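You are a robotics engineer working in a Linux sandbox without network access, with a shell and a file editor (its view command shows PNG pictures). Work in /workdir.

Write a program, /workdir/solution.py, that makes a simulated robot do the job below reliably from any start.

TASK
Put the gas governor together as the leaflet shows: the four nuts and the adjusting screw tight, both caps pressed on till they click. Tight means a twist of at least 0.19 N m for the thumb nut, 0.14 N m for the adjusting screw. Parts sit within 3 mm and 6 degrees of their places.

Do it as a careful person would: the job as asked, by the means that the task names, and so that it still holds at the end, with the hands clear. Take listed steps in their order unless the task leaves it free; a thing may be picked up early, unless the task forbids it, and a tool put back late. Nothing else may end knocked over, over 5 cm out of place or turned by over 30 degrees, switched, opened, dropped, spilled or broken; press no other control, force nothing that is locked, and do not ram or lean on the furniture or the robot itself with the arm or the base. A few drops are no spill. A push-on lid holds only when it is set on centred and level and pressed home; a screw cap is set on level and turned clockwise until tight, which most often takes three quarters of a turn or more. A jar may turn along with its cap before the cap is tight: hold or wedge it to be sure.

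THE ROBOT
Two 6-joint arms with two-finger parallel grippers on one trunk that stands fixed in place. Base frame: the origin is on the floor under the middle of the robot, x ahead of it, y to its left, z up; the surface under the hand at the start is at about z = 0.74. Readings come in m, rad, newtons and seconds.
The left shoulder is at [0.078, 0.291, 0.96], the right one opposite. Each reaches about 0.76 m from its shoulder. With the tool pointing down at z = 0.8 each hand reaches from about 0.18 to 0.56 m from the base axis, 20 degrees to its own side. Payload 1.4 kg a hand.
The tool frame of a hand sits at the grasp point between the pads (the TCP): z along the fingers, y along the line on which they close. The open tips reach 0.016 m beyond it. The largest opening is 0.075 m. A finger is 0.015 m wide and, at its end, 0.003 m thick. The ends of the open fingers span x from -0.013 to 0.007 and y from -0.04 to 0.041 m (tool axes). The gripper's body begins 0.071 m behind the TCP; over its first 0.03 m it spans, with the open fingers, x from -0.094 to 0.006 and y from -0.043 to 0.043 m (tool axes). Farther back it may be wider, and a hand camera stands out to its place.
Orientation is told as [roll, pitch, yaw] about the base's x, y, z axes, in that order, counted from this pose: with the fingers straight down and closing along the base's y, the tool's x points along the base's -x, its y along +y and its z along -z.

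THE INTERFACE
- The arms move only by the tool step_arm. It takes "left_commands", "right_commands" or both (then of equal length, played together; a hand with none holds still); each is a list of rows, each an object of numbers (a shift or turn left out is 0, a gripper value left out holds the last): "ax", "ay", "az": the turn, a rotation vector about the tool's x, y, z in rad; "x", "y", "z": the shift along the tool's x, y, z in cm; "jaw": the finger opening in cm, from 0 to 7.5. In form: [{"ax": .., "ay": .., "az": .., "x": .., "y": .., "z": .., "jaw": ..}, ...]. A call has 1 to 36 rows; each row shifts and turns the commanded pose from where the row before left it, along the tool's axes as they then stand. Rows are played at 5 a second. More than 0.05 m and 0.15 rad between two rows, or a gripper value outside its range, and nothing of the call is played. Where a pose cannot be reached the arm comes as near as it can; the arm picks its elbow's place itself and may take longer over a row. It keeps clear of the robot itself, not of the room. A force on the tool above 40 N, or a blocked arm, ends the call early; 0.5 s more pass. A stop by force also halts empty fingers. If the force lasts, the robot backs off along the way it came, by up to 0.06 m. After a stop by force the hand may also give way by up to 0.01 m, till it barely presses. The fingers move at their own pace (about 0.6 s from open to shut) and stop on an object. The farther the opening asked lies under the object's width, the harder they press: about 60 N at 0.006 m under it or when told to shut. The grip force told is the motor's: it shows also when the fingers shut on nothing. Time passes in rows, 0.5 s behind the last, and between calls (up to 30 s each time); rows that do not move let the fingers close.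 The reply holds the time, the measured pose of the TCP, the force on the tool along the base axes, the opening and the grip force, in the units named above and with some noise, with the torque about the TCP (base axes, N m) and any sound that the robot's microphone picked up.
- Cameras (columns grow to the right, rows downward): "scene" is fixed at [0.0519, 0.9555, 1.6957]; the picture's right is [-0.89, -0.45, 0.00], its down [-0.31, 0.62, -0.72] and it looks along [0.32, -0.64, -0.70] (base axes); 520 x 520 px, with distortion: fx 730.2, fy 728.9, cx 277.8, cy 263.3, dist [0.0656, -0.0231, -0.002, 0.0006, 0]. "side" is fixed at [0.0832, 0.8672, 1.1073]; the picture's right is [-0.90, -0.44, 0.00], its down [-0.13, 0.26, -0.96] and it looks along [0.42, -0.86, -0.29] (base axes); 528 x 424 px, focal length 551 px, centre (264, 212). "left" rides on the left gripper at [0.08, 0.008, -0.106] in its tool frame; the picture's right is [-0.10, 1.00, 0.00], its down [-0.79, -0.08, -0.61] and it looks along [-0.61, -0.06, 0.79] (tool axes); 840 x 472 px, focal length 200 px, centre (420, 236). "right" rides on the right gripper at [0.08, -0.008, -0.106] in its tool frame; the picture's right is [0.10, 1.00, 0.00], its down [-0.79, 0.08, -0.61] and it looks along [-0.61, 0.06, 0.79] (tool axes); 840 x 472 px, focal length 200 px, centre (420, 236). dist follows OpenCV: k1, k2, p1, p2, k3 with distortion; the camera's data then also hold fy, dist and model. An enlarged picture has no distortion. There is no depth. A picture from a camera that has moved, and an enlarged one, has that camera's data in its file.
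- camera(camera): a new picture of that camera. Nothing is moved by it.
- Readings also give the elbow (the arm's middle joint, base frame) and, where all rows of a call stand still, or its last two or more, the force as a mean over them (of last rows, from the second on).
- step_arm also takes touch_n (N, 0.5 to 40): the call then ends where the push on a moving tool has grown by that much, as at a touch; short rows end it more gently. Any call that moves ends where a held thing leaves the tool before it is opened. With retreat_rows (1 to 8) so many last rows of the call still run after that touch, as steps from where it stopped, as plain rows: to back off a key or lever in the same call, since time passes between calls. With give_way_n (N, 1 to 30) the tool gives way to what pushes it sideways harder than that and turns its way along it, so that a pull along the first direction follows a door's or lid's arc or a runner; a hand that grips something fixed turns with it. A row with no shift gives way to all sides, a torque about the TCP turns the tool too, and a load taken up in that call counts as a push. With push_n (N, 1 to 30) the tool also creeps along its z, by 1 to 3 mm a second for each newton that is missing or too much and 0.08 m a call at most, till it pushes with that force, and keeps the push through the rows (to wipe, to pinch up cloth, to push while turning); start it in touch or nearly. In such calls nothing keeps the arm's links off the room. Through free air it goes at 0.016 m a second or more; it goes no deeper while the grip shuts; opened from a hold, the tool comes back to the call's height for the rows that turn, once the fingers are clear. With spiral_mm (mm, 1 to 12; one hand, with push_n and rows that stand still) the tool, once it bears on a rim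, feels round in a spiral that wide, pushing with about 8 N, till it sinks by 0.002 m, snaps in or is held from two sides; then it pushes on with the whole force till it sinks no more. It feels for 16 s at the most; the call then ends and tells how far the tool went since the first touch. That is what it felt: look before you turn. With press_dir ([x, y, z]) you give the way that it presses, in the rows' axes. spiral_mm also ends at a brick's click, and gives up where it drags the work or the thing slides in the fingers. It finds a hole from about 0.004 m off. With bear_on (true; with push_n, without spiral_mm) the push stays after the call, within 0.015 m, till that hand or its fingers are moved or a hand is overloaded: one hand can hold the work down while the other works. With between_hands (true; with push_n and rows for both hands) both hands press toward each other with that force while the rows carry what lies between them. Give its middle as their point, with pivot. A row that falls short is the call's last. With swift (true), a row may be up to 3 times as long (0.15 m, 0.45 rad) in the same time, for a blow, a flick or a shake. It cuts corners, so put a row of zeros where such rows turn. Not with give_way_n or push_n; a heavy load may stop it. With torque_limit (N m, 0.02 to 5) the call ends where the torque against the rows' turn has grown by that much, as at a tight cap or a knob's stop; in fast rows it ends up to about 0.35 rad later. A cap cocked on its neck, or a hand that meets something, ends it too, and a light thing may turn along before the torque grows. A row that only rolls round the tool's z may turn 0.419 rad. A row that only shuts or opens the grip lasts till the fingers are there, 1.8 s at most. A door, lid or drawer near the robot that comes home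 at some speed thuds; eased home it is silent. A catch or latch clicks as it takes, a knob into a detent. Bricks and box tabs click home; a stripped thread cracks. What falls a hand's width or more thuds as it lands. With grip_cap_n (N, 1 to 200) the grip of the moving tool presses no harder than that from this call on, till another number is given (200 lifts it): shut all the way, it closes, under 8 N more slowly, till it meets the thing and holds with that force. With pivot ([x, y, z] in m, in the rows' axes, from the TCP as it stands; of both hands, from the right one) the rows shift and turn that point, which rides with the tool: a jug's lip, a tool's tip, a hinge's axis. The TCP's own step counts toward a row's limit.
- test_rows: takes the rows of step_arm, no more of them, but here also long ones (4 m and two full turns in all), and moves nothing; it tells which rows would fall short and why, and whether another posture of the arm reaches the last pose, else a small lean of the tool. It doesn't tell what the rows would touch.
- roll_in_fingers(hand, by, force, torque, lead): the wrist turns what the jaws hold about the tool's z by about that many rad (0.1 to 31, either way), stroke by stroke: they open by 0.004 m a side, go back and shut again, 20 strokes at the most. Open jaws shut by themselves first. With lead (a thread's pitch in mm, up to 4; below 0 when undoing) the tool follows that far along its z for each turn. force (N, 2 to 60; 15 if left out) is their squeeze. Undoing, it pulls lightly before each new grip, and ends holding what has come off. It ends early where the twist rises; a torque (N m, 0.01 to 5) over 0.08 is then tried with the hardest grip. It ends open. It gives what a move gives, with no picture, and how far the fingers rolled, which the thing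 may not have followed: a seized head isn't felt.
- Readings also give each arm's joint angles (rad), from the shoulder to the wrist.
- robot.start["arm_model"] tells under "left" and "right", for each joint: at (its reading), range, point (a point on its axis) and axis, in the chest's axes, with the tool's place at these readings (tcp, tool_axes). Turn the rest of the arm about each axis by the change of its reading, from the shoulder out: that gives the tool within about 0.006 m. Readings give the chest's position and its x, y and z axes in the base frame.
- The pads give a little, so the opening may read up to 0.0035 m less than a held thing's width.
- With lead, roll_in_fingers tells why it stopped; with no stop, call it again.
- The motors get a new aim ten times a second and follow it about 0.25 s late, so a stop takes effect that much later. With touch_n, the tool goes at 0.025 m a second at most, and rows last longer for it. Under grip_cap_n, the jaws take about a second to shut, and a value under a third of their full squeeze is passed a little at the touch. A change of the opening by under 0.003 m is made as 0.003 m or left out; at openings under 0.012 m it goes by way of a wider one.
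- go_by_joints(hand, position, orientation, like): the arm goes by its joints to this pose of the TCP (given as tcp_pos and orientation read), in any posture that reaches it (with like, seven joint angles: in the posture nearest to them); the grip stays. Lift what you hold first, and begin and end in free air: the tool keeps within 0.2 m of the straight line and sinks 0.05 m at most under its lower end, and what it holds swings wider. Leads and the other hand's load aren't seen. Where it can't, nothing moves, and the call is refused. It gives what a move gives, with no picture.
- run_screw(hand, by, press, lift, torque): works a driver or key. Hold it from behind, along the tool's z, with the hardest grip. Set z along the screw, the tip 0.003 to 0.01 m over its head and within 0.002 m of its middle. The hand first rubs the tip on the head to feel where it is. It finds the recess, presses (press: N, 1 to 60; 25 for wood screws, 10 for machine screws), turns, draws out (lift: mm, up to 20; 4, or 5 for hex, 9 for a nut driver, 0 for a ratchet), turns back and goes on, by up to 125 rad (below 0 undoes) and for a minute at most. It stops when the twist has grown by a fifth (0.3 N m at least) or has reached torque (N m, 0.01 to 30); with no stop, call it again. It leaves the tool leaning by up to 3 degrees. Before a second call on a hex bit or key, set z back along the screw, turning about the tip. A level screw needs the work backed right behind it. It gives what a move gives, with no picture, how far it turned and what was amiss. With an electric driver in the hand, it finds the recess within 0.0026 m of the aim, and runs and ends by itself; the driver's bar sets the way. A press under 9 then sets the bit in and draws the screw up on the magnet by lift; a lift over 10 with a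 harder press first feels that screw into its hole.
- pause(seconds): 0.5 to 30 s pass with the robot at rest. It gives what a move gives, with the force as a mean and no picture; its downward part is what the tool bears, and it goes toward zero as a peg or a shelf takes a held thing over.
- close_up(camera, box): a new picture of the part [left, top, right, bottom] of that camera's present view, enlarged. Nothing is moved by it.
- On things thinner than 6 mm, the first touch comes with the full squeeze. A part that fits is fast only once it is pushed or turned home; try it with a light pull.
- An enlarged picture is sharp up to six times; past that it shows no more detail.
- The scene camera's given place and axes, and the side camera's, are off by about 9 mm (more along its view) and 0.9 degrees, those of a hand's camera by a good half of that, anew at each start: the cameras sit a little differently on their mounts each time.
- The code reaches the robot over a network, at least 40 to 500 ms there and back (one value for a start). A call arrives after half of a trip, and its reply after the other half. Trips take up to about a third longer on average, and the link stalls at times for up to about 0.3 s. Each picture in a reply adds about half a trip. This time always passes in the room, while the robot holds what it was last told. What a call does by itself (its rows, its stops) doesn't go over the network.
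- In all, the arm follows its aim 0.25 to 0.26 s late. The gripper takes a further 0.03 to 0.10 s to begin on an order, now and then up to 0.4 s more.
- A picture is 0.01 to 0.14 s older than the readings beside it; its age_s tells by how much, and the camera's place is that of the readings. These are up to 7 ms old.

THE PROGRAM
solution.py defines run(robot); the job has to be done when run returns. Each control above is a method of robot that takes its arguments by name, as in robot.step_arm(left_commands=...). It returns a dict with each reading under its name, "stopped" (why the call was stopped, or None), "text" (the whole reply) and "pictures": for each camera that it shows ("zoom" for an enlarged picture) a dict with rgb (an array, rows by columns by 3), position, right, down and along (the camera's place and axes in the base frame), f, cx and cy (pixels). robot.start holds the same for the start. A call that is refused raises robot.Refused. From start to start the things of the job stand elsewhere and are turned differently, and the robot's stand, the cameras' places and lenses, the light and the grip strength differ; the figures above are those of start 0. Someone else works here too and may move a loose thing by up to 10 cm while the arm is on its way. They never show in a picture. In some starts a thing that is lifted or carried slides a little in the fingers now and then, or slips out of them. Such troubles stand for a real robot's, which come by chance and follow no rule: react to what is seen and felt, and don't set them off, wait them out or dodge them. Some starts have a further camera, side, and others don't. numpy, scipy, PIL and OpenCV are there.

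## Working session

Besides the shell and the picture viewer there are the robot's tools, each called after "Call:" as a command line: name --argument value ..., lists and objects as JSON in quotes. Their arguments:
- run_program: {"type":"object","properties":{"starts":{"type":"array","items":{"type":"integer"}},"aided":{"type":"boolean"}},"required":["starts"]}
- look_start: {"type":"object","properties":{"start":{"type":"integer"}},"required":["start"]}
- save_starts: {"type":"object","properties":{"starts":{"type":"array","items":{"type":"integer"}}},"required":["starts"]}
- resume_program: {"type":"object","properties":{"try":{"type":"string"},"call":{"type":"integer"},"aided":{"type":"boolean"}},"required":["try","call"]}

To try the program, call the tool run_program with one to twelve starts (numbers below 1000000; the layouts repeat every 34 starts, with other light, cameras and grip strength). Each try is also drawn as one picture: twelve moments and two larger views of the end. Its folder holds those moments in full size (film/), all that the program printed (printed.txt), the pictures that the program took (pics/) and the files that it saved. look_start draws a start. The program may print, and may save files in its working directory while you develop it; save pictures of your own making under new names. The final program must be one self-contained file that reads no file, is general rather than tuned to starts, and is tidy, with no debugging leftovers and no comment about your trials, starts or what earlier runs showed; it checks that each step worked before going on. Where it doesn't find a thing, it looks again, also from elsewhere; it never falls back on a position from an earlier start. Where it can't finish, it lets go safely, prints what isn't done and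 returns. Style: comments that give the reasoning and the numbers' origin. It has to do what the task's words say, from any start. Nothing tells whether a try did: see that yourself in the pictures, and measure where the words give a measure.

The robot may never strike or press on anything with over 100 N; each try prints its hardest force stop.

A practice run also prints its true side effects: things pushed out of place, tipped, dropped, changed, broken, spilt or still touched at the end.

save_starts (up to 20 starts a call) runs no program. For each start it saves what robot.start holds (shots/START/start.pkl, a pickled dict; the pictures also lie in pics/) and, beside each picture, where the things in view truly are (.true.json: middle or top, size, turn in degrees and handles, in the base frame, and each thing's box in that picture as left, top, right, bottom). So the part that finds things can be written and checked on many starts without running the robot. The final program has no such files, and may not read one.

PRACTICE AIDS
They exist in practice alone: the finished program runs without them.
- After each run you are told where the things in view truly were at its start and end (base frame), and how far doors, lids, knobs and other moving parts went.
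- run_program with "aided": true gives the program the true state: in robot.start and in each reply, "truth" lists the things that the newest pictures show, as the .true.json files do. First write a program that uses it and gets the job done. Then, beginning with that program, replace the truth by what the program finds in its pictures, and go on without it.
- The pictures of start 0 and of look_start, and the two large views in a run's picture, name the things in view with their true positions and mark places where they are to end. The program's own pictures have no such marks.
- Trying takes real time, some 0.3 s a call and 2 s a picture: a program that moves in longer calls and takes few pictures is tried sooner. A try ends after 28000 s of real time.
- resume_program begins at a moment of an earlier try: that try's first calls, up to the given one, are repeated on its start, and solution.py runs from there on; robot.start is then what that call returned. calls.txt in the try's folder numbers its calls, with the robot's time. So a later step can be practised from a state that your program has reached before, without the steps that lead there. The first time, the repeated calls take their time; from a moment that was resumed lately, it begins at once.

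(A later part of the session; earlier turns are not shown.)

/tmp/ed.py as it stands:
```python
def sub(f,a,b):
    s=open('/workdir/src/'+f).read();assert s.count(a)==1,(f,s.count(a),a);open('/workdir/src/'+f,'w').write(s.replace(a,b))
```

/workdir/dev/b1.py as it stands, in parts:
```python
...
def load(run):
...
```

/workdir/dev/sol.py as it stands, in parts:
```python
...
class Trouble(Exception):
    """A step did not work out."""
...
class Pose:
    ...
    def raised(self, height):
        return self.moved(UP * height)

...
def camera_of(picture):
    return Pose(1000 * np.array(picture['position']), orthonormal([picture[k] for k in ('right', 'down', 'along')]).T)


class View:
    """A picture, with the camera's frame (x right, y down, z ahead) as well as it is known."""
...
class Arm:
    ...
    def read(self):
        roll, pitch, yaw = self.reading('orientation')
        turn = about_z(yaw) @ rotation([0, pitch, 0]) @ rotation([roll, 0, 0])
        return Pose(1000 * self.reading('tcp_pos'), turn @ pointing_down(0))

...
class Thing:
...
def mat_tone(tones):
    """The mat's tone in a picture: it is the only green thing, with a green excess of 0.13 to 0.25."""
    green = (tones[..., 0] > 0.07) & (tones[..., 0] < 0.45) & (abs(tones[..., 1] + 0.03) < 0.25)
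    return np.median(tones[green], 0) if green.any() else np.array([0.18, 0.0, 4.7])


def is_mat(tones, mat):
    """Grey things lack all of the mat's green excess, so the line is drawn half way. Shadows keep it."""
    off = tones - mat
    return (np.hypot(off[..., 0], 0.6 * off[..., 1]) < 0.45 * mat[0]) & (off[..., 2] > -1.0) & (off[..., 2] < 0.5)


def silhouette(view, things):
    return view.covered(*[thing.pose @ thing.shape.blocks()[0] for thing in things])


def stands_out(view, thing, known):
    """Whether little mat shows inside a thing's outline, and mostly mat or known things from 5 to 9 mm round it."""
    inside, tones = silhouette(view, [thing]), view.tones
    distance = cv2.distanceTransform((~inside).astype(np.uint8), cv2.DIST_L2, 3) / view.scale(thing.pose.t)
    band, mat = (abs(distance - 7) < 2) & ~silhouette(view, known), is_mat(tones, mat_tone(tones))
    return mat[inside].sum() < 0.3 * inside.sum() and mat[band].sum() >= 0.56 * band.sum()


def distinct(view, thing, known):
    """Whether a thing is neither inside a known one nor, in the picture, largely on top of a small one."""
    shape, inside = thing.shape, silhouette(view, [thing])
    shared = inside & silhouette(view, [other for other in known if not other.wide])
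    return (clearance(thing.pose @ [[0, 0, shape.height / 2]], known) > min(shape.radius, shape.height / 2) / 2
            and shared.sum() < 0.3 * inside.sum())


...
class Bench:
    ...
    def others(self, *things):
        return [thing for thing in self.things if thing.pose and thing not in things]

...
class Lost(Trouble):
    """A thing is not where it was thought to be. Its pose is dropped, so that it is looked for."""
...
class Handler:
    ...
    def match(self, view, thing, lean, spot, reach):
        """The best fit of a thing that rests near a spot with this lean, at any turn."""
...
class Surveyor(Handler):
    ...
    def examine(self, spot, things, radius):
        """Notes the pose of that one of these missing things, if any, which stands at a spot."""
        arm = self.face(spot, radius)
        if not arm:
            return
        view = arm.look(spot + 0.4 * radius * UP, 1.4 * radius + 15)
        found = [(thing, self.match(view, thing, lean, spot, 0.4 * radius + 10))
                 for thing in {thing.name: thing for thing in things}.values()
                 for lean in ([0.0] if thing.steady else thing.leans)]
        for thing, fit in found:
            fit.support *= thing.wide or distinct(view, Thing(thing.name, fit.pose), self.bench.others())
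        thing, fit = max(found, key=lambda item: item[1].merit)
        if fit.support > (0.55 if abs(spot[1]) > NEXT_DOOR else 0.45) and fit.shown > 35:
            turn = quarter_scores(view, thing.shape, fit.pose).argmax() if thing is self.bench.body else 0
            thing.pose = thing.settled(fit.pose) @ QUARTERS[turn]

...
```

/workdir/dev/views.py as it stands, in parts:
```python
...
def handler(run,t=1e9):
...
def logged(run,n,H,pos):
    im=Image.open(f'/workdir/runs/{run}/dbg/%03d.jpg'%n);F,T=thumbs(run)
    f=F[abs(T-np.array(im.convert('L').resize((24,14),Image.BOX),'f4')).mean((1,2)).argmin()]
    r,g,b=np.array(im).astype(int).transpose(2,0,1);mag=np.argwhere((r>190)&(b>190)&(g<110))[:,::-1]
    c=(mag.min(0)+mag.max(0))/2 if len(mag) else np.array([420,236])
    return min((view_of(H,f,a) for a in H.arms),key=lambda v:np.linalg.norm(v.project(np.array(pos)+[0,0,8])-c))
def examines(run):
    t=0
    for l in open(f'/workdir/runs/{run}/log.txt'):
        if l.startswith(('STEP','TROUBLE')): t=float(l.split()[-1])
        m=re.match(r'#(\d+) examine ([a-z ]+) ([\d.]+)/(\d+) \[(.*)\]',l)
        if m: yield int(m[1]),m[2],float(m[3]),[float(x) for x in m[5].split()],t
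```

```bash
cd /workdir && sed -n 1,154p src/70_survey.py; sed -n 191,260p src/70_survey.py; grep -h "examine" runs/081*/printed.txt | head -8; sed -n 1,60p dev/dbg.py
```

```text
# ---------------------------------------------------------------- finding the things

# Survey poses: the TCP's distance from the arm's base, its height, the tool's tilt, and bearings
# (outward is positive). The near ring sees the bench's front edge, the far one stays above the leaflet.
SCAN = [(280, 965, 0.0, (1.0, 0.45, -0.15, -0.8)), (445, 1030, 0.35, (-0.75, -0.2, 0.35))]
# Calibration views of the body: the camera's distance from the arm's base, bearing, height and twist.
# They differ in every joint, so that the joints' errors can be told apart.
SIGHTS = [(210, 0, 1040, 0), (290, 0.35, 1000, 0.8), (290, -0.3, 990, -0.8), (230, -0.7, 1000, 0.8),
          (300, -0.7, 1010, -0.8), (280, -0.4, 980, 0), (330, 0.1, 1020, 0.3)]
NEXT_DOOR = 570  # things that are farther to the side than this most likely belong to the next workplace
FREE = [40, 40, 40, 0.1, 0.1, 0.1]  # sigmas of a fit that leaves the whole pose open
QUARTERS = [Pose(R=about_z(k * math.pi / 2)) for k in range(4)]


def quarter_scores(view, shape, pose):
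    """The body's block looks alike after each quarter turn. The ports' edges tell two of the four
    from the others, and the colour of the brass nipple (or its red cap) tells those two apart."""
    nipple = [[NIPPLE[0] + 2 * math.cos(a), 2 * math.sin(a), z] for a in range(6) for z in (47, 50, 53)]
    tones = view.tones
    warmth = tones[..., 1] - mat_tone(tones)[1]
    scores = []
    for turned in (pose @ quarter for quarter in QUARTERS):
        pixels = view.project(turned @ nipple)
        u, v = pixels[view.within(pixels)].astype(int).T
        shown = len(u) and view.unhidden(turned @ [[*NIPPLE, NIPPLE_TOP + 8]], [(shape, turned)] + view.blockers)[0]
        scores.append(refine(view, shape, turned, FREE).support + 0.2 * (warmth[v, u].mean() if shown else 0.1))
    return np.array(scores)


class Surveyor(Handler):
    def scan(self, swerve=0.0):
        """Takes each arm through the survey poses, and yields its views."""
        for arm in sorted(self.arms, key=lambda arm: arm is not self.active):
            for distance, height, tilt, bearings in SCAN:
                for bearing in arm.side * (np.array(bearings) + swerve):
                    place = arm.base + distance * np.array([math.cos(bearing), math.sin(bearing)])
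                    self.travel(arm, Pose([*place, height], pointing_down(bearing, tilt)), 75)
                    yield arm.look()

    def overviews(self):
        """The fixed camera sees the whole bench unless an arm is in its way; then the hands look round."""
        for swerve in (0, 0.25):
            for arm in self.arms:
                self.park(arm)
            picture = self.link.robot.camera(camera='scene')['pictures']['scene']
            yield View(picture, camera_of(picture))
            yield from self.scan(swerve)

    def spot_body(self, view):
        """Tries the body's outline all over the bench, in tiles small enough to keep its perspective."""
        half = 0.1 * (view.camera.t[2] - TABLE) + 15
        spots = np.mgrid[190 + half:740:2 * half, half - 600:600:2 * half].reshape(2, -1).T
        fits = [locate(view, self.bench.body.shape, standing(spot), half + 5, [30, 30, 5, 0.01, 0.01, 0.1],
                       yaws=np.radians(np.arange(0, 180, 7.5)), keep=1, level=True)
                for spot in spots if view.within(view.project(standing(spot).t), -30)
                and np.linalg.norm(spot - view.camera.t[:2]) < 1.8 * (view.camera.t[2] - TABLE)]
        return max([fit for fit in fits if fit.shown > 200], key=lambda fit: fit.support, default=Fit(None, 0, 0))

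    def calibrate_arm(self, arm, fixed):
        """Looks at the body from all round, and fits the arm's error to that. The first arm also settles
        where the body stands; for the second one that is `fixed`. Returns scores for its quarter turns."""
        body, sightings, scores = self.bench.body, {}, np.zeros(4)
        arm.error = 0 * arm.error
        for sight in SIGHTS * 2:  # one that fails is tried again when the others have narrowed the search
            distance, bearing, height, twist = sight
            place = arm.base + distance * np.array([math.cos(bearing), arm.side * math.sin(bearing)])
            middle = body.pose @ [0, 0, 30]
            pose = arm.drawn_in(arm.aimed(np.array([*place, height]), middle, twist))
            if sight in sightings or arm.margin(pose) < 0:
                continue
            self.travel(arm, pose, 75)
            doubt = (1.2, 0.8, 0.4)[min(len(sightings), 2)]
            view = arm.look(middle, 75 + 55 * doubt)
            fit = Fit(None, 0.0, 0)
            for roll in (0, 0.07, -0.07):  # the picture may also be turned about the line of sight
                start = Pose(middle, rotation(roll * unit(middle - view.camera.t))) @ body.pose.moved(-middle)
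                near = locate(view, body.shape, start, 70 * doubt, FREE, yaws=body.shape.yaws(0.2 * doubt),
                              ranges=1 + np.arange(-5, 6) * 0.03 * doubt, keep=3)
                fit = max(fit, refine(view, body.shape, near.pose, FREE, reach=3), key=lambda fit: fit.support)
                if fit.support > 0.62:
                    break
            log('calibrate', arm.name, fit, fit.pose.t - body.pose.t)  #DBG
            if fit.support > 0.5:
                before = arm.error
                sighting = arm.read, view.camera.inv() @ fit.pose
                pose, misfit = arm.calibrate([*sightings.values(), sighting], body.pose, fixed)
                if misfit.max() > 6:  # in units of the joints' play
                    arm.error = before
                    say('misfit', misfit)  #DBG
                    continue
                body.pose, sightings[sight] = pose, sighting
                scores += quarter_scores(view, body.shape, fit.pose)
        if len(sightings) < 5:
            raise Lost(body)
        return scores

    def calibrate(self):
        """The readings are some degrees off; the body, being large and angular, shows by how much."""
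        body = self.bench.body
        for arm in self.arms:
            self.park(arm)
            arm.calibrate_mount()
        for view in self.overviews():
            fit = self.spot_body(view)
            log('spot', 'body', fit, fit.pose and fit.pose.t)  #DBG
            # Other things on the bench match up to a third of the body's outline.
            for _ in range(2 if fit.support > 0.38 else 0):
                body.pose = standing(fit.pose.t, fit.pose.yaw)
                near, far = sorted(self.arms, key=lambda arm: arm.distance(body.pose.t))
                try:
                    scores = self.calibrate_arm(near, False) + self.calibrate_arm(far, True)
                except Lost:
                    picture = self.link.robot.camera(camera='scene')['pictures']['scene']
                    fit = self.spot_body(View(picture, camera_of(picture)))
                    continue
                say('quarters', scores)  #DBG
                body.pose = body.pose @ QUARTERS[scores.argmax()]
                return
        raise Trouble('the body was not found')

    def face(self, spot, radius):
        """An arm whose camera has a near, steep and free view of a spot, if there is room for that."""
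        arm, rim = self.active, spot + circle(0.6 * radius)
        beside = [thing for thing in self.bench.others() if clearance(spot[None] + 5 * UP, [thing]) > 0]

        def screened(eye):
            return clearance(np.linspace(spot + 5 * UP, eye, 40), beside) < 0
        if arm:
            camera = arm.camera(arm.read, arm.error)
            around = spot + [[x, y, z] for x in (-radius, radius) for y in (-radius, radius) for z in (0, radius)]
            seen = camera.inv() @ around
            # In the picture's upper half, as the fingers fill the lower one.
            shown = np.all(abs(seen[:, :2]) < seen[:, 2:] * [1.3, 1.1]) and np.all(seen[:, 1] < -0.13 * seen[:, 2])
            near = np.linalg.norm(spot[:2] - camera.t[:2]) < 190 and camera.t[2] < TABLE + 280
            if shown and near and not behind_beam(camera.t, rim, 5).any() and not screened(camera.t):
                return arm
        arm, hull = min(self.arms, key=lambda arm: arm.distance(spot)), Gripper(75).hull()
        for fussy, rise, turn, back in itertools.product((True, False), (168, 205, 250, 300),
                                                         (0, 0.8, -0.8, 1.5, -1.5), (95, 30)):
            place = spot + about_z(arm.bearing(spot) + turn) @ [-back, 0, self.bench.ceiling() - TABLE + rise]
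            pose = arm.drawn_in(arm.aimed(place, spot))
            pose = arm.drawn_in(arm.aimed(pose @ arm.mount.t, spot))
            eye = pose @ arm.mount.t
            # The chart rounds off the furniture's corners by 23 mm.
            if (arm.margin(pose) > 0 and self.leeway(arm, pose, hull) > 30
                    and not behind_beam(eye, rim, 5).any() and not (fussy and screened(eye))):
                if rise > 168 or turn or back < 95: say('  face', spot[:2], rise, turn, back)  #DBG
                self.travel(arm, pose, 75)
                return arm
        say('  no view of', spot[:2])  #DBG
        return None

        self.bench.chart(plan, 6)
import pickle as _pk, time as _time, os as _os, traceback as _tb
from PIL import Image as _Im
np.set_printoptions(precision=2,suppress=True,linewidth=170,floatmode='fixed')
NAMES={'governor body':'body','governor cover':'cover'}
def overlay(view,items):
    im=view.rgb.copy()
    for shape,pose,*others in items:
        pts,_=view.visible_edges(shape,pose,others[0] if others else ())
        for u,w in view.project(pose@pts):
            if abs(u)<3000 and abs(w)<3000: cv2.circle(im,(int(round(u*8)),int(round(w*8))),9,(255,0,255),-1,cv2.LINE_AA,3)
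    return im
_N=[0];_LOG=[None];_T={};_H=[None]
def say(*a):
    if _LOG[0] is None: _LOG[0]=open('log.txt','w',buffering=1)
    print(*a,file=_LOG[0])
def log(tag,name,fit,delta,view=None,items=()):
    _N[0]+=1
    say('#%d'%_N[0],tag,name,'%.2f/%d'%(fit.support,fit.shown),delta)
    if view is not None:
        _os.makedirs('dbg',exist_ok=True)
        _Im.fromarray(overlay(view,items)).save('dbg/%03d.jpg'%_N[0],quality=80)
def rd(a,tag=''):
    r=a.link.reply
    say('t%.0f'%r['time_s'],a.name[0],tag,'p',a.pose.t,'F',a.reading('wrist_force'),'w%.1f g%.0f'%(a.opening,a.reading('grasp_force')),(r['stopped'] or '')[:60])
_call=Link.call
def _logged(self,control,**a):
    r=_call(self,control,**a)
    for l in r['text'].split('\n'):
        if not l.startswith(('time_s','left','right','chest','stopped')) and l.strip() and 'mean' not in l: say('  >> t%.0f'%r['time_s'],l[:200])
    if r['stopped'] and 'changed by as much' not in r['stopped']: say('  STOP t%.0f'%r['time_s'],r['stopped'][:200])
    return r
Link.call=_logged
def truth_now(H):
    if 'truth' not in H.link.robot.start: return []
    T=H.link.robot.camera(camera=(H.active or H.arms[0]).name)['truth']
    return [dict(t,name=NAMES.get(t['name'],t['name'])) for t in T]
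def check(H,step):
    T=truth_now(H);b=[t for t in T if t['name']=='body'] or [t for t in T if t['name']=='cover']
    if not b: return
    b=b[0];P=standing(np.array(b['centre'][:2])*1000,math.radians(b['yaw']))
    c=[(P.inv()@[*np.array(t['centre'][:2])*1000,1000*t['foot_top_z'][0]],t) for t in T if t['name']==step.name]
    if not c: return say('TRUE',step.name,'hidden')
    p,t=min(c,key=lambda c:np.linalg.norm(c[0][:2]-step.at))
    say('TRUE',step.name,np.round(p-[*step.at,0]),'seat',step.seat,'tilt',t['tilt'],'rel %.0f'%math.degrees(wrap(math.radians(t['yaw']-b['yaw']))),'body',P.t[:2],b['yaw'])
def check_survey(H):
    say('surveyed',H.link.reply['time_s'],[(t.name,t.pose and np.round(t.pose.t[:2]).tolist()) for t in H.bench.things])
def dump(H):
    link=H.link;_os.makedirs('state',exist_ok=True)
    st=dict(arms=[(a.mount.t,a.mount.R,a.error,a.lens) for a in H.arms],things=[(t.name,t.pose and (t.pose.t,t.pose.R)) for t in H.bench.things],
        maps=(H.bench.on_mat.astype('f2'),H.bench.unblocked.astype('f2')),active=H.active and H.active.name,steps=[(s.placed,s.turned) for s in H.steps],t=link.reply['time_s'])
    _pk.dump(st,open('state/%04d.pkl'%link.reply['time_s'],'wb'))
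def restore(robot):
    import zlib,base64
    D=_pk.loads(zlib.decompress(base64.b64decode(STATES[min(STATES,key=lambda t:abs(t-robot.start['time_s']))])))
    H=Assembler.__new__(Assembler);H.link=Link(robot);H.bench=Bench();H.reserved=[];H.arms=[]
    for name,(t,R,e,lens) in zip(('left','right'),D['arms']):
        a=Arm.__new__(Arm);a.link,a.name,a.side=H.link,name,1 if name=='left' else -1
        a.base=np.array([60.,300.*a.side]);a.mount=Pose(t,R);a.error=np.array(e);a.lens=lens;a.grasp=None;H.arms.append(a)
    H.active={'left':H.arms[0],'right':H.arms[1],None:None}[D['active']]
    H.bench.things=[Thing(n,p and Pose(*p)) for n,p in D['things']];b=H.bench.body=[t for t in H.bench.things if t.name=='body'][0]
```

```bash
cd /workdir/dev && cat > q44.py <<'E'
from views import *
from multiprocessing import Pool
def one(run):
    out=[]
    try:
        for n,name,sup,v,t in examines(run):
            if sup<0.4: continue
            H=handler(run,t); th=[x for x in H.bench.things if x.name==name][0]
            if th.wide: continue
            view=logged(run,n,H,v[:3])
            fit=H.match(view,th,0.0 if v[3]<30 else th.leans[-1],np.array([v[0],v[1],740.]),12)
            ins=silhouette(view,[Thing(name,fit.pose)]); m=is_mat(view.tones,mat_tone(view.tones))
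            out.append((name,round(float(m[ins].mean()),2),sup,round(fit.support,2),run,n,np.round(v[:4]).tolist()))
    except Exception as e: out.append(('ERR',0,0,0,run,repr(e)))
    return out
runs=[os.path.basename(r) for r in glob.glob('/workdir/runs/081*')]
with Pool(os.cpu_count()) as p: A=sum(p.map(one,runs,1),[])
import collections
D=collections.defaultdict(list)
for a in A: D[a[0]].append(a)
for k,v in D.items():
    v.sort(key=lambda a:-a[1]); print(k,len(v),'median',v[len(v)//2][1])
    for a in v[:4]: print('    ',a[1:])
E
nproc; time OMP_NUM_THREADS=1 timeout 150 python3 q44.py
```

```text
2
dust cap 12 median 0.0
     (0.0, 0.82, 0.82, '081_start8', 18, [392.0, -111.0, 744.0, 0.0])
     (0.0, 0.82, 0.81, '081_start21', 24, [396.0, 68.0, 739.0, 0.0])
     (0.0, 0.77, 0.77, '081_start13', 18, [556.0, -169.0, 743.0, 1.0])
     (0.0, 0.84, 0.84, '081_start2', 27, [407.0, -147.0, 742.0, 0.0])
adjusting screw 13 median 0.0
     (0.08, 0.57, np.float64(0.23), '081_start24', 195, [412.0, 142.0, 756.0, 98.0])
     (0.01, 0.8, 0.8, '081_start13', 23, [626.0, 154.0, 738.0, 0.0])
     (0.0, 0.67, 0.67, '081_start8', 19, [346.0, 19.0, 742.0, 0.0])
     (0.0, 0.77, 0.77, '081_start21', 28, [654.0, -167.0, 739.0, 1.0])
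thumb nut 56 median 0.0
     (0.01, 0.71, 0.71, '081_start13', 20, [353.0, -3.0, 743.0, 0.0])
     (0.01, 0.58, 0.72, '081_start24', 26, [208.0, 66.0, 740.0, 0.0])
     (0.01, 0.59, 0.7, '081_start220', 29, [398.0, -142.0, 741.0, 0.0])
     (0.01, 0.61, 0.61, '081_start5', 28, [527.0, -163.0, 740.0, 1.0])
filter ring 12 median 0.0
     (0.0, 0.82, 0.82, '081_start8', 23, [313.0, 200.0, 740.0, 1.0])
     (0.0, 0.87, 0.87, '081_start21', 18, [647.0, 514.0, 741.0, 0.0])
     (0.0, 0.86, 0.86, '081_start13', 28, [520.0, 514.0, 738.0, 0.0])
     (0.0, 0.86, 0.86, '081_start2', 24, [255.0, 111.0, 740.0, 0.0])
spring 13 median 0.0
     (0.01, 0.58, np.float64(0.57), '081_start32', 76, [447.0, 316.0, 752.0, 90.0])
     (0.0, 0.75, 0.75, '081_start8', 25, [302.0, 275.0, 741.0, 1.0])
     (0.0, 0.69, 0.68, '081_start21', 21, [592.0, 452.0, 739.0, 1.0])
     (0.0, 0.62, 0.62, '081_start13', 27, [376.0, 395.0, 739.0, 0.0])
test point cap 12 median 0.0
     (0.0, 0.8, 0.8, '081_start8', 26, [545.0, 330.0, 739.0, 0.0])
     (0.0, 0.85, 0.85, '081_start21', 20, [378.0, 468.0, 741.0, 1.0])
     (0.0, 0.77, 0.77, '081_start13', 25, [423.0, 296.0, 740.0, 0.0])
     (0.0, 0.84, 0.84, '081_start2', 18, [401.0, 505.0, 741.0, 0.0])
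valve spindle 14 median 0.01
     (0.1, 0.68, 0.69, '081_start32', 23, [629.0, -20.0, 746.0, 1.0])
     (0.04, 0.77, 0.77, '081_start21', 19, [533.0, 474.0, 740.0, 1.0])
     (0.01, 0.75, 0.75, '081_start8', 27, [267.0, 448.0, 741.0, 0.0])
     (0.01, 0.71, 0.71, '081_start13', 22, [369.0, 119.0, 741.0, 0.0])
spring button 12 median 0.02
     (0.03, 0.78, 0.78, '081_start13', 26, [282.0, 372.0, 738.0, 0.0])
     (0.03, 0.79, 0.79, '081_start32', 26, [321.0, 243.0, 739.0, 0.0])
     (0.03, 0.76, 0.76, '081_start220', 26, [588.0, 84.0, 739.0, 0.0])
     (0.03, 0.77, 0.77, '081_start5', 20, [474.0, 173.0, 740.0, 0.0])
real	0m46.788s
user	1m9.357s
sys	0m3.789s
```

```bash
cd /workdir && ls src; grep -n "except " src/*.py; sed -n '/def assemble/,$p' src/9*.py | head -110; grep -n "def bring" -A36 src/60_handling.py
```

```text
10_geometry.py
20_shapes.py
30_fitting.py
40_arm.py
50_bench.py
60_handling.py
70_survey.py
80_assembly.py
src/40_arm.py:58:        except self.robot.Refused as refusal:
src/60_handling.py:308:            support, 0.1 for 5 mm or 0.2 rad, except for sliding outward, which is what held things do."""
src/70_survey.py:114:                except Lost:
src/80_assembly.py:494:            except Trouble as trouble:
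src/80_assembly.py:509:            except Trouble as trouble:
src/80_assembly.py:517:    except Trouble as trouble:
src/80_assembly.py:519:    except Exception as error:  # a picture or reading that makes no sense must not leave a part in the air
473:    def bring(self, thing, takers):
474-        """Makes one move toward having a thing where `takers` get it. Returns whether there was any."""
475-        for tight in (False, True):
476-            grasps = self.grasps(thing, self.arms, TILTS, self.bench.others(thing), 0.0, tight)
477-            if (self.carry(grasps, takers, True) or self.carry(grasps, takers, False)
478-                    or self.make_room(thing, grasps, takers) or self.free(thing, tight)):
479-                return True
480-        return False
481-
482-    def fetch(self, thing, takers):
483-        """Returns the one of `takers` that then holds the thing from straight above. A part that is
484-        stuck on the governor is first stood on the bench, where it comes to lie level."""
485-        for _ in range(7):
486-            arms = self.arms if thing.toppled else takers
487-            grasps = self.onward_grasps(thing, arms, self.bench.others(thing))
488-            if thing.toppled:
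489-                if self.carry(grasps, arms, True) or self.carry(grasps, arms, False):
490-                    continue
491-            elif grasps and thing.grounded:
492-                self.pick(grasps[0])
493-                return grasps[0].arm
494-            if not self.bring(thing, arms):
495-                break
496-        raise Trouble(f'the {thing.name} could not be brought within reach')
497-
498-    def empty_hands(self):
499-        for arm in self.arms:
500-            if arm.grasp:
501-                self.set_down(arm, self.free_place(arm.grasp, [arm], False) or arm.held.pose)sed: can't read src/9*.py: No such file or directory
```

```bash
cd /workdir && sed -n 455,530p src/80_assembly.py; sed -n 1,12p src/60_handling.py; grep -n "def match" -A26 src/*.py; cat /tmp/ed.py
```

```text
                    print(f'The {step.name} has clicked.')
                    break
            else:
                self.take_back(step, self.sight(arm, step).pose)
        wrong = not step.turned and self.misplaced(arm, step, swing)
        if wrong:
            self.take_back(step, wrong)
        if step.thread:
            self.screw_down(arm, step, swing)
        self.note(step, True)
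        self.done.append(self.steps.pop(0))

    def assemble(self):
        """Works through the steps. After trouble it takes stock and tries again, eight times for each step."""
        self.calibrate()
        troubles = 0
        while self.steps:
            step = self.steps[0]
            try:
                for swerve in (0, 0.2, -0.2) if troubles or not self.ready(step) else ():
                    if self.bench.missing():
                        self.survey(swerve)
                        check_survey(self)  #DBG
                    self.empty_hands()
                    lost = any(thing.name == step.name for thing in self.bench.missing())
                    if lost and self.bench.body.pose and not step.placed:
                        self.search_governor(step)
                if not self.ready(step):
                    troubles = math.inf
                    raise Trouble('not found: ' + ', '.join(thing.name for thing in self.bench.missing()))
                dump(self)  #DBG
                # Only the bare body can be lifted.
                for _ in range(10 if self.bench.body.shape is SHAPES['body'] else 0):
                    if self.suits(self.bench.body.pose, 2) and not self.bench.pinned() or not self.arrange():
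                        break
                    dump(self)  #DBG
                say('STEP', step.name, self.link.reply['time_s'])  #DBG
                self.do(step)
                troubles = 0
            except Trouble as trouble:
                say('TROUBLE', trouble, self.link.reply['time_s'])  #DBG
                troubles += 1
                if troubles > 8:
                    raise
                print(f'Trying again, as {trouble}.')

    def leave(self):
        """Stands whatever is still in the fingers on the bench, and takes both hands clear."""
        for _ in range(3):
            try:
                self.empty_hands()
                for arm in sorted(self.arms, key=lambda arm: arm is not self.active):
                    self.park(arm)
                return
            except Trouble as trouble:
                print(f'While clearing the hands: {trouble}.')


def run(robot):
    assembler = Assembler(robot)
    try:
        assembler.assemble()
    except Trouble as trouble:
        print(f'Stopped: {trouble}.')
    except Exception as error:  # a picture or reading that makes no sense must not leave a part in the air
        print(f'Stopped by {error!r}.')
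    assembler.leave()
    left = ', '.join(step.name for step in assembler.steps)
    print(f'Not done: {left}.' if left else 'The governor is put together.')


# ---------------------------------------------------------------- picking up and setting down

class Lost(Trouble):
    """A thing is not where it was thought to be. Its pose is dropped, so that it is looked for."""

    def __init__(self, thing, how='is not where it was'):
        super().__init__(f'the {thing.name} {how}')
        thing.pose = None


src/60_handling.py:246:    def match(self, view, thing, lean, spot, reach):
src/60_handling.py-247-        """The best fit of a thing that rests near a spot with this lean, at any turn."""
src/60_handling.py-248-        shape, known = thing.shape, self.bench.others(thing)
src/60_handling.py-249-        others = [(other.shape, other.pose) for other in known]
src/60_handling.py-250-        pose, ranges = standing(spot) @ shape.leaning(lean), (0.96, 0.98, 1, 1.02, 1.04)
src/60_handling.py-251-        sigmas = shape.doubts(pose, 7, 0.008)
src/60_handling.py-252-        if not lean:
src/60_handling.py-253-            yaws = shape.yaws(min(shape.symmetry, math.pi) / 2, 0.08)
src/60_handling.py-254-            return locate(view, shape, pose, reach, sigmas, others, yaws, ranges, level=True)
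src/60_handling.py-255-        # A gleaming stem passes for a rim seen edge on, so each eighth of the turn gets its own fit.
src/60_handling.py-256-        sectors = [yaws for yaws in np.array_split(shape.yaws(math.pi, 0.08, lean), 8) if len(yaws)]
src/60_handling.py-257-        fit = max((locate(view, shape, pose, reach + shape.height / 4, sigmas, others, yaws, ranges, level=True)
src/60_handling.py-258-                   for yaws in sectors), key=lambda fit: fit.support)
src/60_handling.py-259-        # Such a plain outline is also found on the leaflet, on other parts and among shadows.
src/60_handling.py-260-        fit.support *= allowance(pose) * stands_out(view, Thing(thing.name, fit.pose), known)
src/60_handling.py-261-        return fit
src/60_handling.py-262-
src/60_handling.py-263-    def measure(self, arm, thing, reach, turn=0.05):
src/60_handling.py-264-        """Fits a standing thing near its pose. Its height is left free, as the arm is a few mm off in that too."""
src/60_handling.py-265-        shape = thing.shape
src/60_handling.py-266-        others = [(other.shape, other.pose) for other in self.bench.others(thing)]
src/60_handling.py-267-        view = arm.look(thing.pose @ [0, 0, shape.height / 2], shape.size + reach / 2)
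src/60_handling.py-268-        if arm.grasp and arm.held.shape.symmetry:
src/60_handling.py-269-            view.blot(*view.blockers[-1])
src/60_handling.py-270-        fit = locate(view, shape, thing.pose, reach, shape.doubts(thing.pose, 5, 0.006), others,
src/60_handling.py-271-                     yaws=shape.yaws(turn, 0.05, thing.pose.lean), ranges=(0.975, 1, 1.025), level=True)
src/60_handling.py-272-        log('observe', thing.name, fit, np.r_[fit.pose.t - thing.pose.t, math.degrees(wrap(fit.pose.yaw - thing.pose.yaw))], view, [(shape, fit.pose, others)])  #DBG
def sub(f,a,b):
    s=open('/workdir/src/'+f).read();assert s.count(a)==1,(f,s.count(a),a);open('/workdir/src/'+f,'w').write(s.replace(a,b))
```

```bash
cd /workdir && python3 - <<'E'
exec(open('/tmp/ed.py').read())
sub('50_bench.py','''def stands_out(view, thing, known):
    """Whether little mat shows inside a thing's outline, and mostly mat or known things from 5 to 9 mm round it."""
''','''def is_hole(view, thing):
    """A hole in something else has a round part's outline, but shows the mat where a part would hide it."""
    inside, tones = silhouette(view, [thing]), view.tones
    return is_mat(tones, mat_tone(tones))[inside].sum() > 0.4 * inside.sum()


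def stands_out(view, thing, known):
    """Whether little mat shows inside a thing's outline, and mostly mat or known things from 5 to 9 mm round it."""
''')
sub('70_survey.py','''            fit.support *= thing.wide or distinct(view, Thing(thing.name, fit.pose), self.bench.others())
''','''            seen = Thing(thing.name, fit.pose)
            fit.support *= thing.wide or distinct(view, seen, self.bench.others()) and not is_hole(view, seen)
''')
sub('60_handling.py',"raise Trouble(f'the {thing.name} could not be brought within reach')","raise Lost(thing, 'could not be brought within reach')")
E
python3 dev/build.py && diff /tmp/solution_082.py solution.py; grep -n "self.fetch(" -B8 -A4 solution.py | head -70; python3 -m pyflakes solution.py 2>&1 | head; cp solution.py /tmp/solution_085.py; cat dev/sol.py | head -20
cd dev && cat > q45.py <<'E'
from views import *
H=handler('074_start198',0)
for t in H.bench.things:
    if not t.wide: t.pose=None
t=[t for t in H.bench.things if t.name=='spring button'][0]
for f,spot in (('134',(554,560)),):
    g=f'/workdir/runs/083_start266/pics/{f}_zoom.png'; p=json.load(open(g[:-3]+'json')); p['rgb']=np.array(Image.open(g).convert('RGB'))
    out=[]
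    for dz in (-12,-6,0,6,12):
        c=camera_of(p).raised(dz)
        view=View(p,c,[]); fit=H.match(view,t,0.0,np.array([*spot,740.]),20)
        h=is_hole(view,Thing(t.name,fit.pose)); s=fit.support
        fit.support*= t.wide or distinct(view,Thing(t.name,fit.pose),[]) and not h
        print(round(s,2),h,fit.support)
E
python3 q45.py
```

```text
943a944,949
> def is_hole(view, thing):
>     """A hole in something else has a round part's outline, but shows the mat where a part would hide it."""
>     inside, tones = silhouette(view, [thing]), view.tones
>     return is_mat(tones, mat_tone(tones))[inside].sum() > 0.4 * inside.sum()
> 
> 
1561c1567
<         raise Trouble(f'the {thing.name} could not be brought within reach')
---
>         raise Lost(thing, 'could not be brought within reach')
1725c1731,1732
<             fit.support *= thing.wide or distinct(view, Thing(thing.name, fit.pose), self.bench.others())
---
>             seen = Thing(thing.name, fit.pose)
>             fit.support *= thing.wide or distinct(view, seen, self.bench.others()) and not is_hole(view, seen)
2173-        return bool(self.bench.body.pose and (step.placed or self.parts_for(step)))
2174-
2175-    def do(self, step):
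2176-        swings = self.workers(step)
2177-        if step.placed:
2178-            arm = max(swings, key=lambda arm: len(swings[arm]))
2179-        else:
2180-            part = min(self.parts_for(step), key=lambda part: min(arm.distance(part.pose.t) for arm in swings))
2181:            arm = self.fetch(part, list(swings))
2182-        swing = swings[arm]
2183-        heading = sides(swing)[0]
2184-        if step.placed:
2185-            self.travel(arm, self.above(arm, self.hover(arm, step, heading)), step.width + 8)
python3.13: No module named pyflakes
"""Puts the gas governor together as its leaflet shows.

The arms' readings are some degrees off and the fits leave under a millimetre, so everything is done by
sight: outlines of the parts are fitted to the pictures of the hands' cameras. The program

1. finds the body, and calibrates both arms by looking at it from several sides;
2. maps the bench and finds the other parts;
3. moves the body, if need be, to where the hands can turn all four nuts;
4. fetches each part in turn, measures it in the fingers and the governor under it, sets it in, and checks it
   by sight, height, twist or click.

A part that was moved, has slipped or has toppled is looked for and taken again.
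"""
import itertools
import math
from contextlib import contextmanager
from functools import cached_property

import cv2
import numpy as np
0.4 True 0.0
0.37 True 0.0
0.31 True 0.0
0.27 True 0.0
0.23 True 0.0
```

```bash
cd /workdir && grep -n "^class Thing" -A14 solution.py; python3 -c "import solution" && grep -c DBG solution.py
```

```text
867:class Thing:
868-    def __init__(self, name, pose=None):
869-        self.name, self.shape, self.pose = name, SHAPES[name], pose
870-        self.wide = self.shape.radius > 40  # the body and the plates
871-        self.leans = np.radians([0] + TOPPLED.get(name, []))
872-        self.steady = True  # there is no reason to think that it has toppled
873-
874-    @property
875-    def toppled(self):
876-        return self.pose.lean > 1.0
877-
878-    @property
879-    def lying(self):
880-        return math.sin(self.pose.lean) > 0.7
881-
0
```

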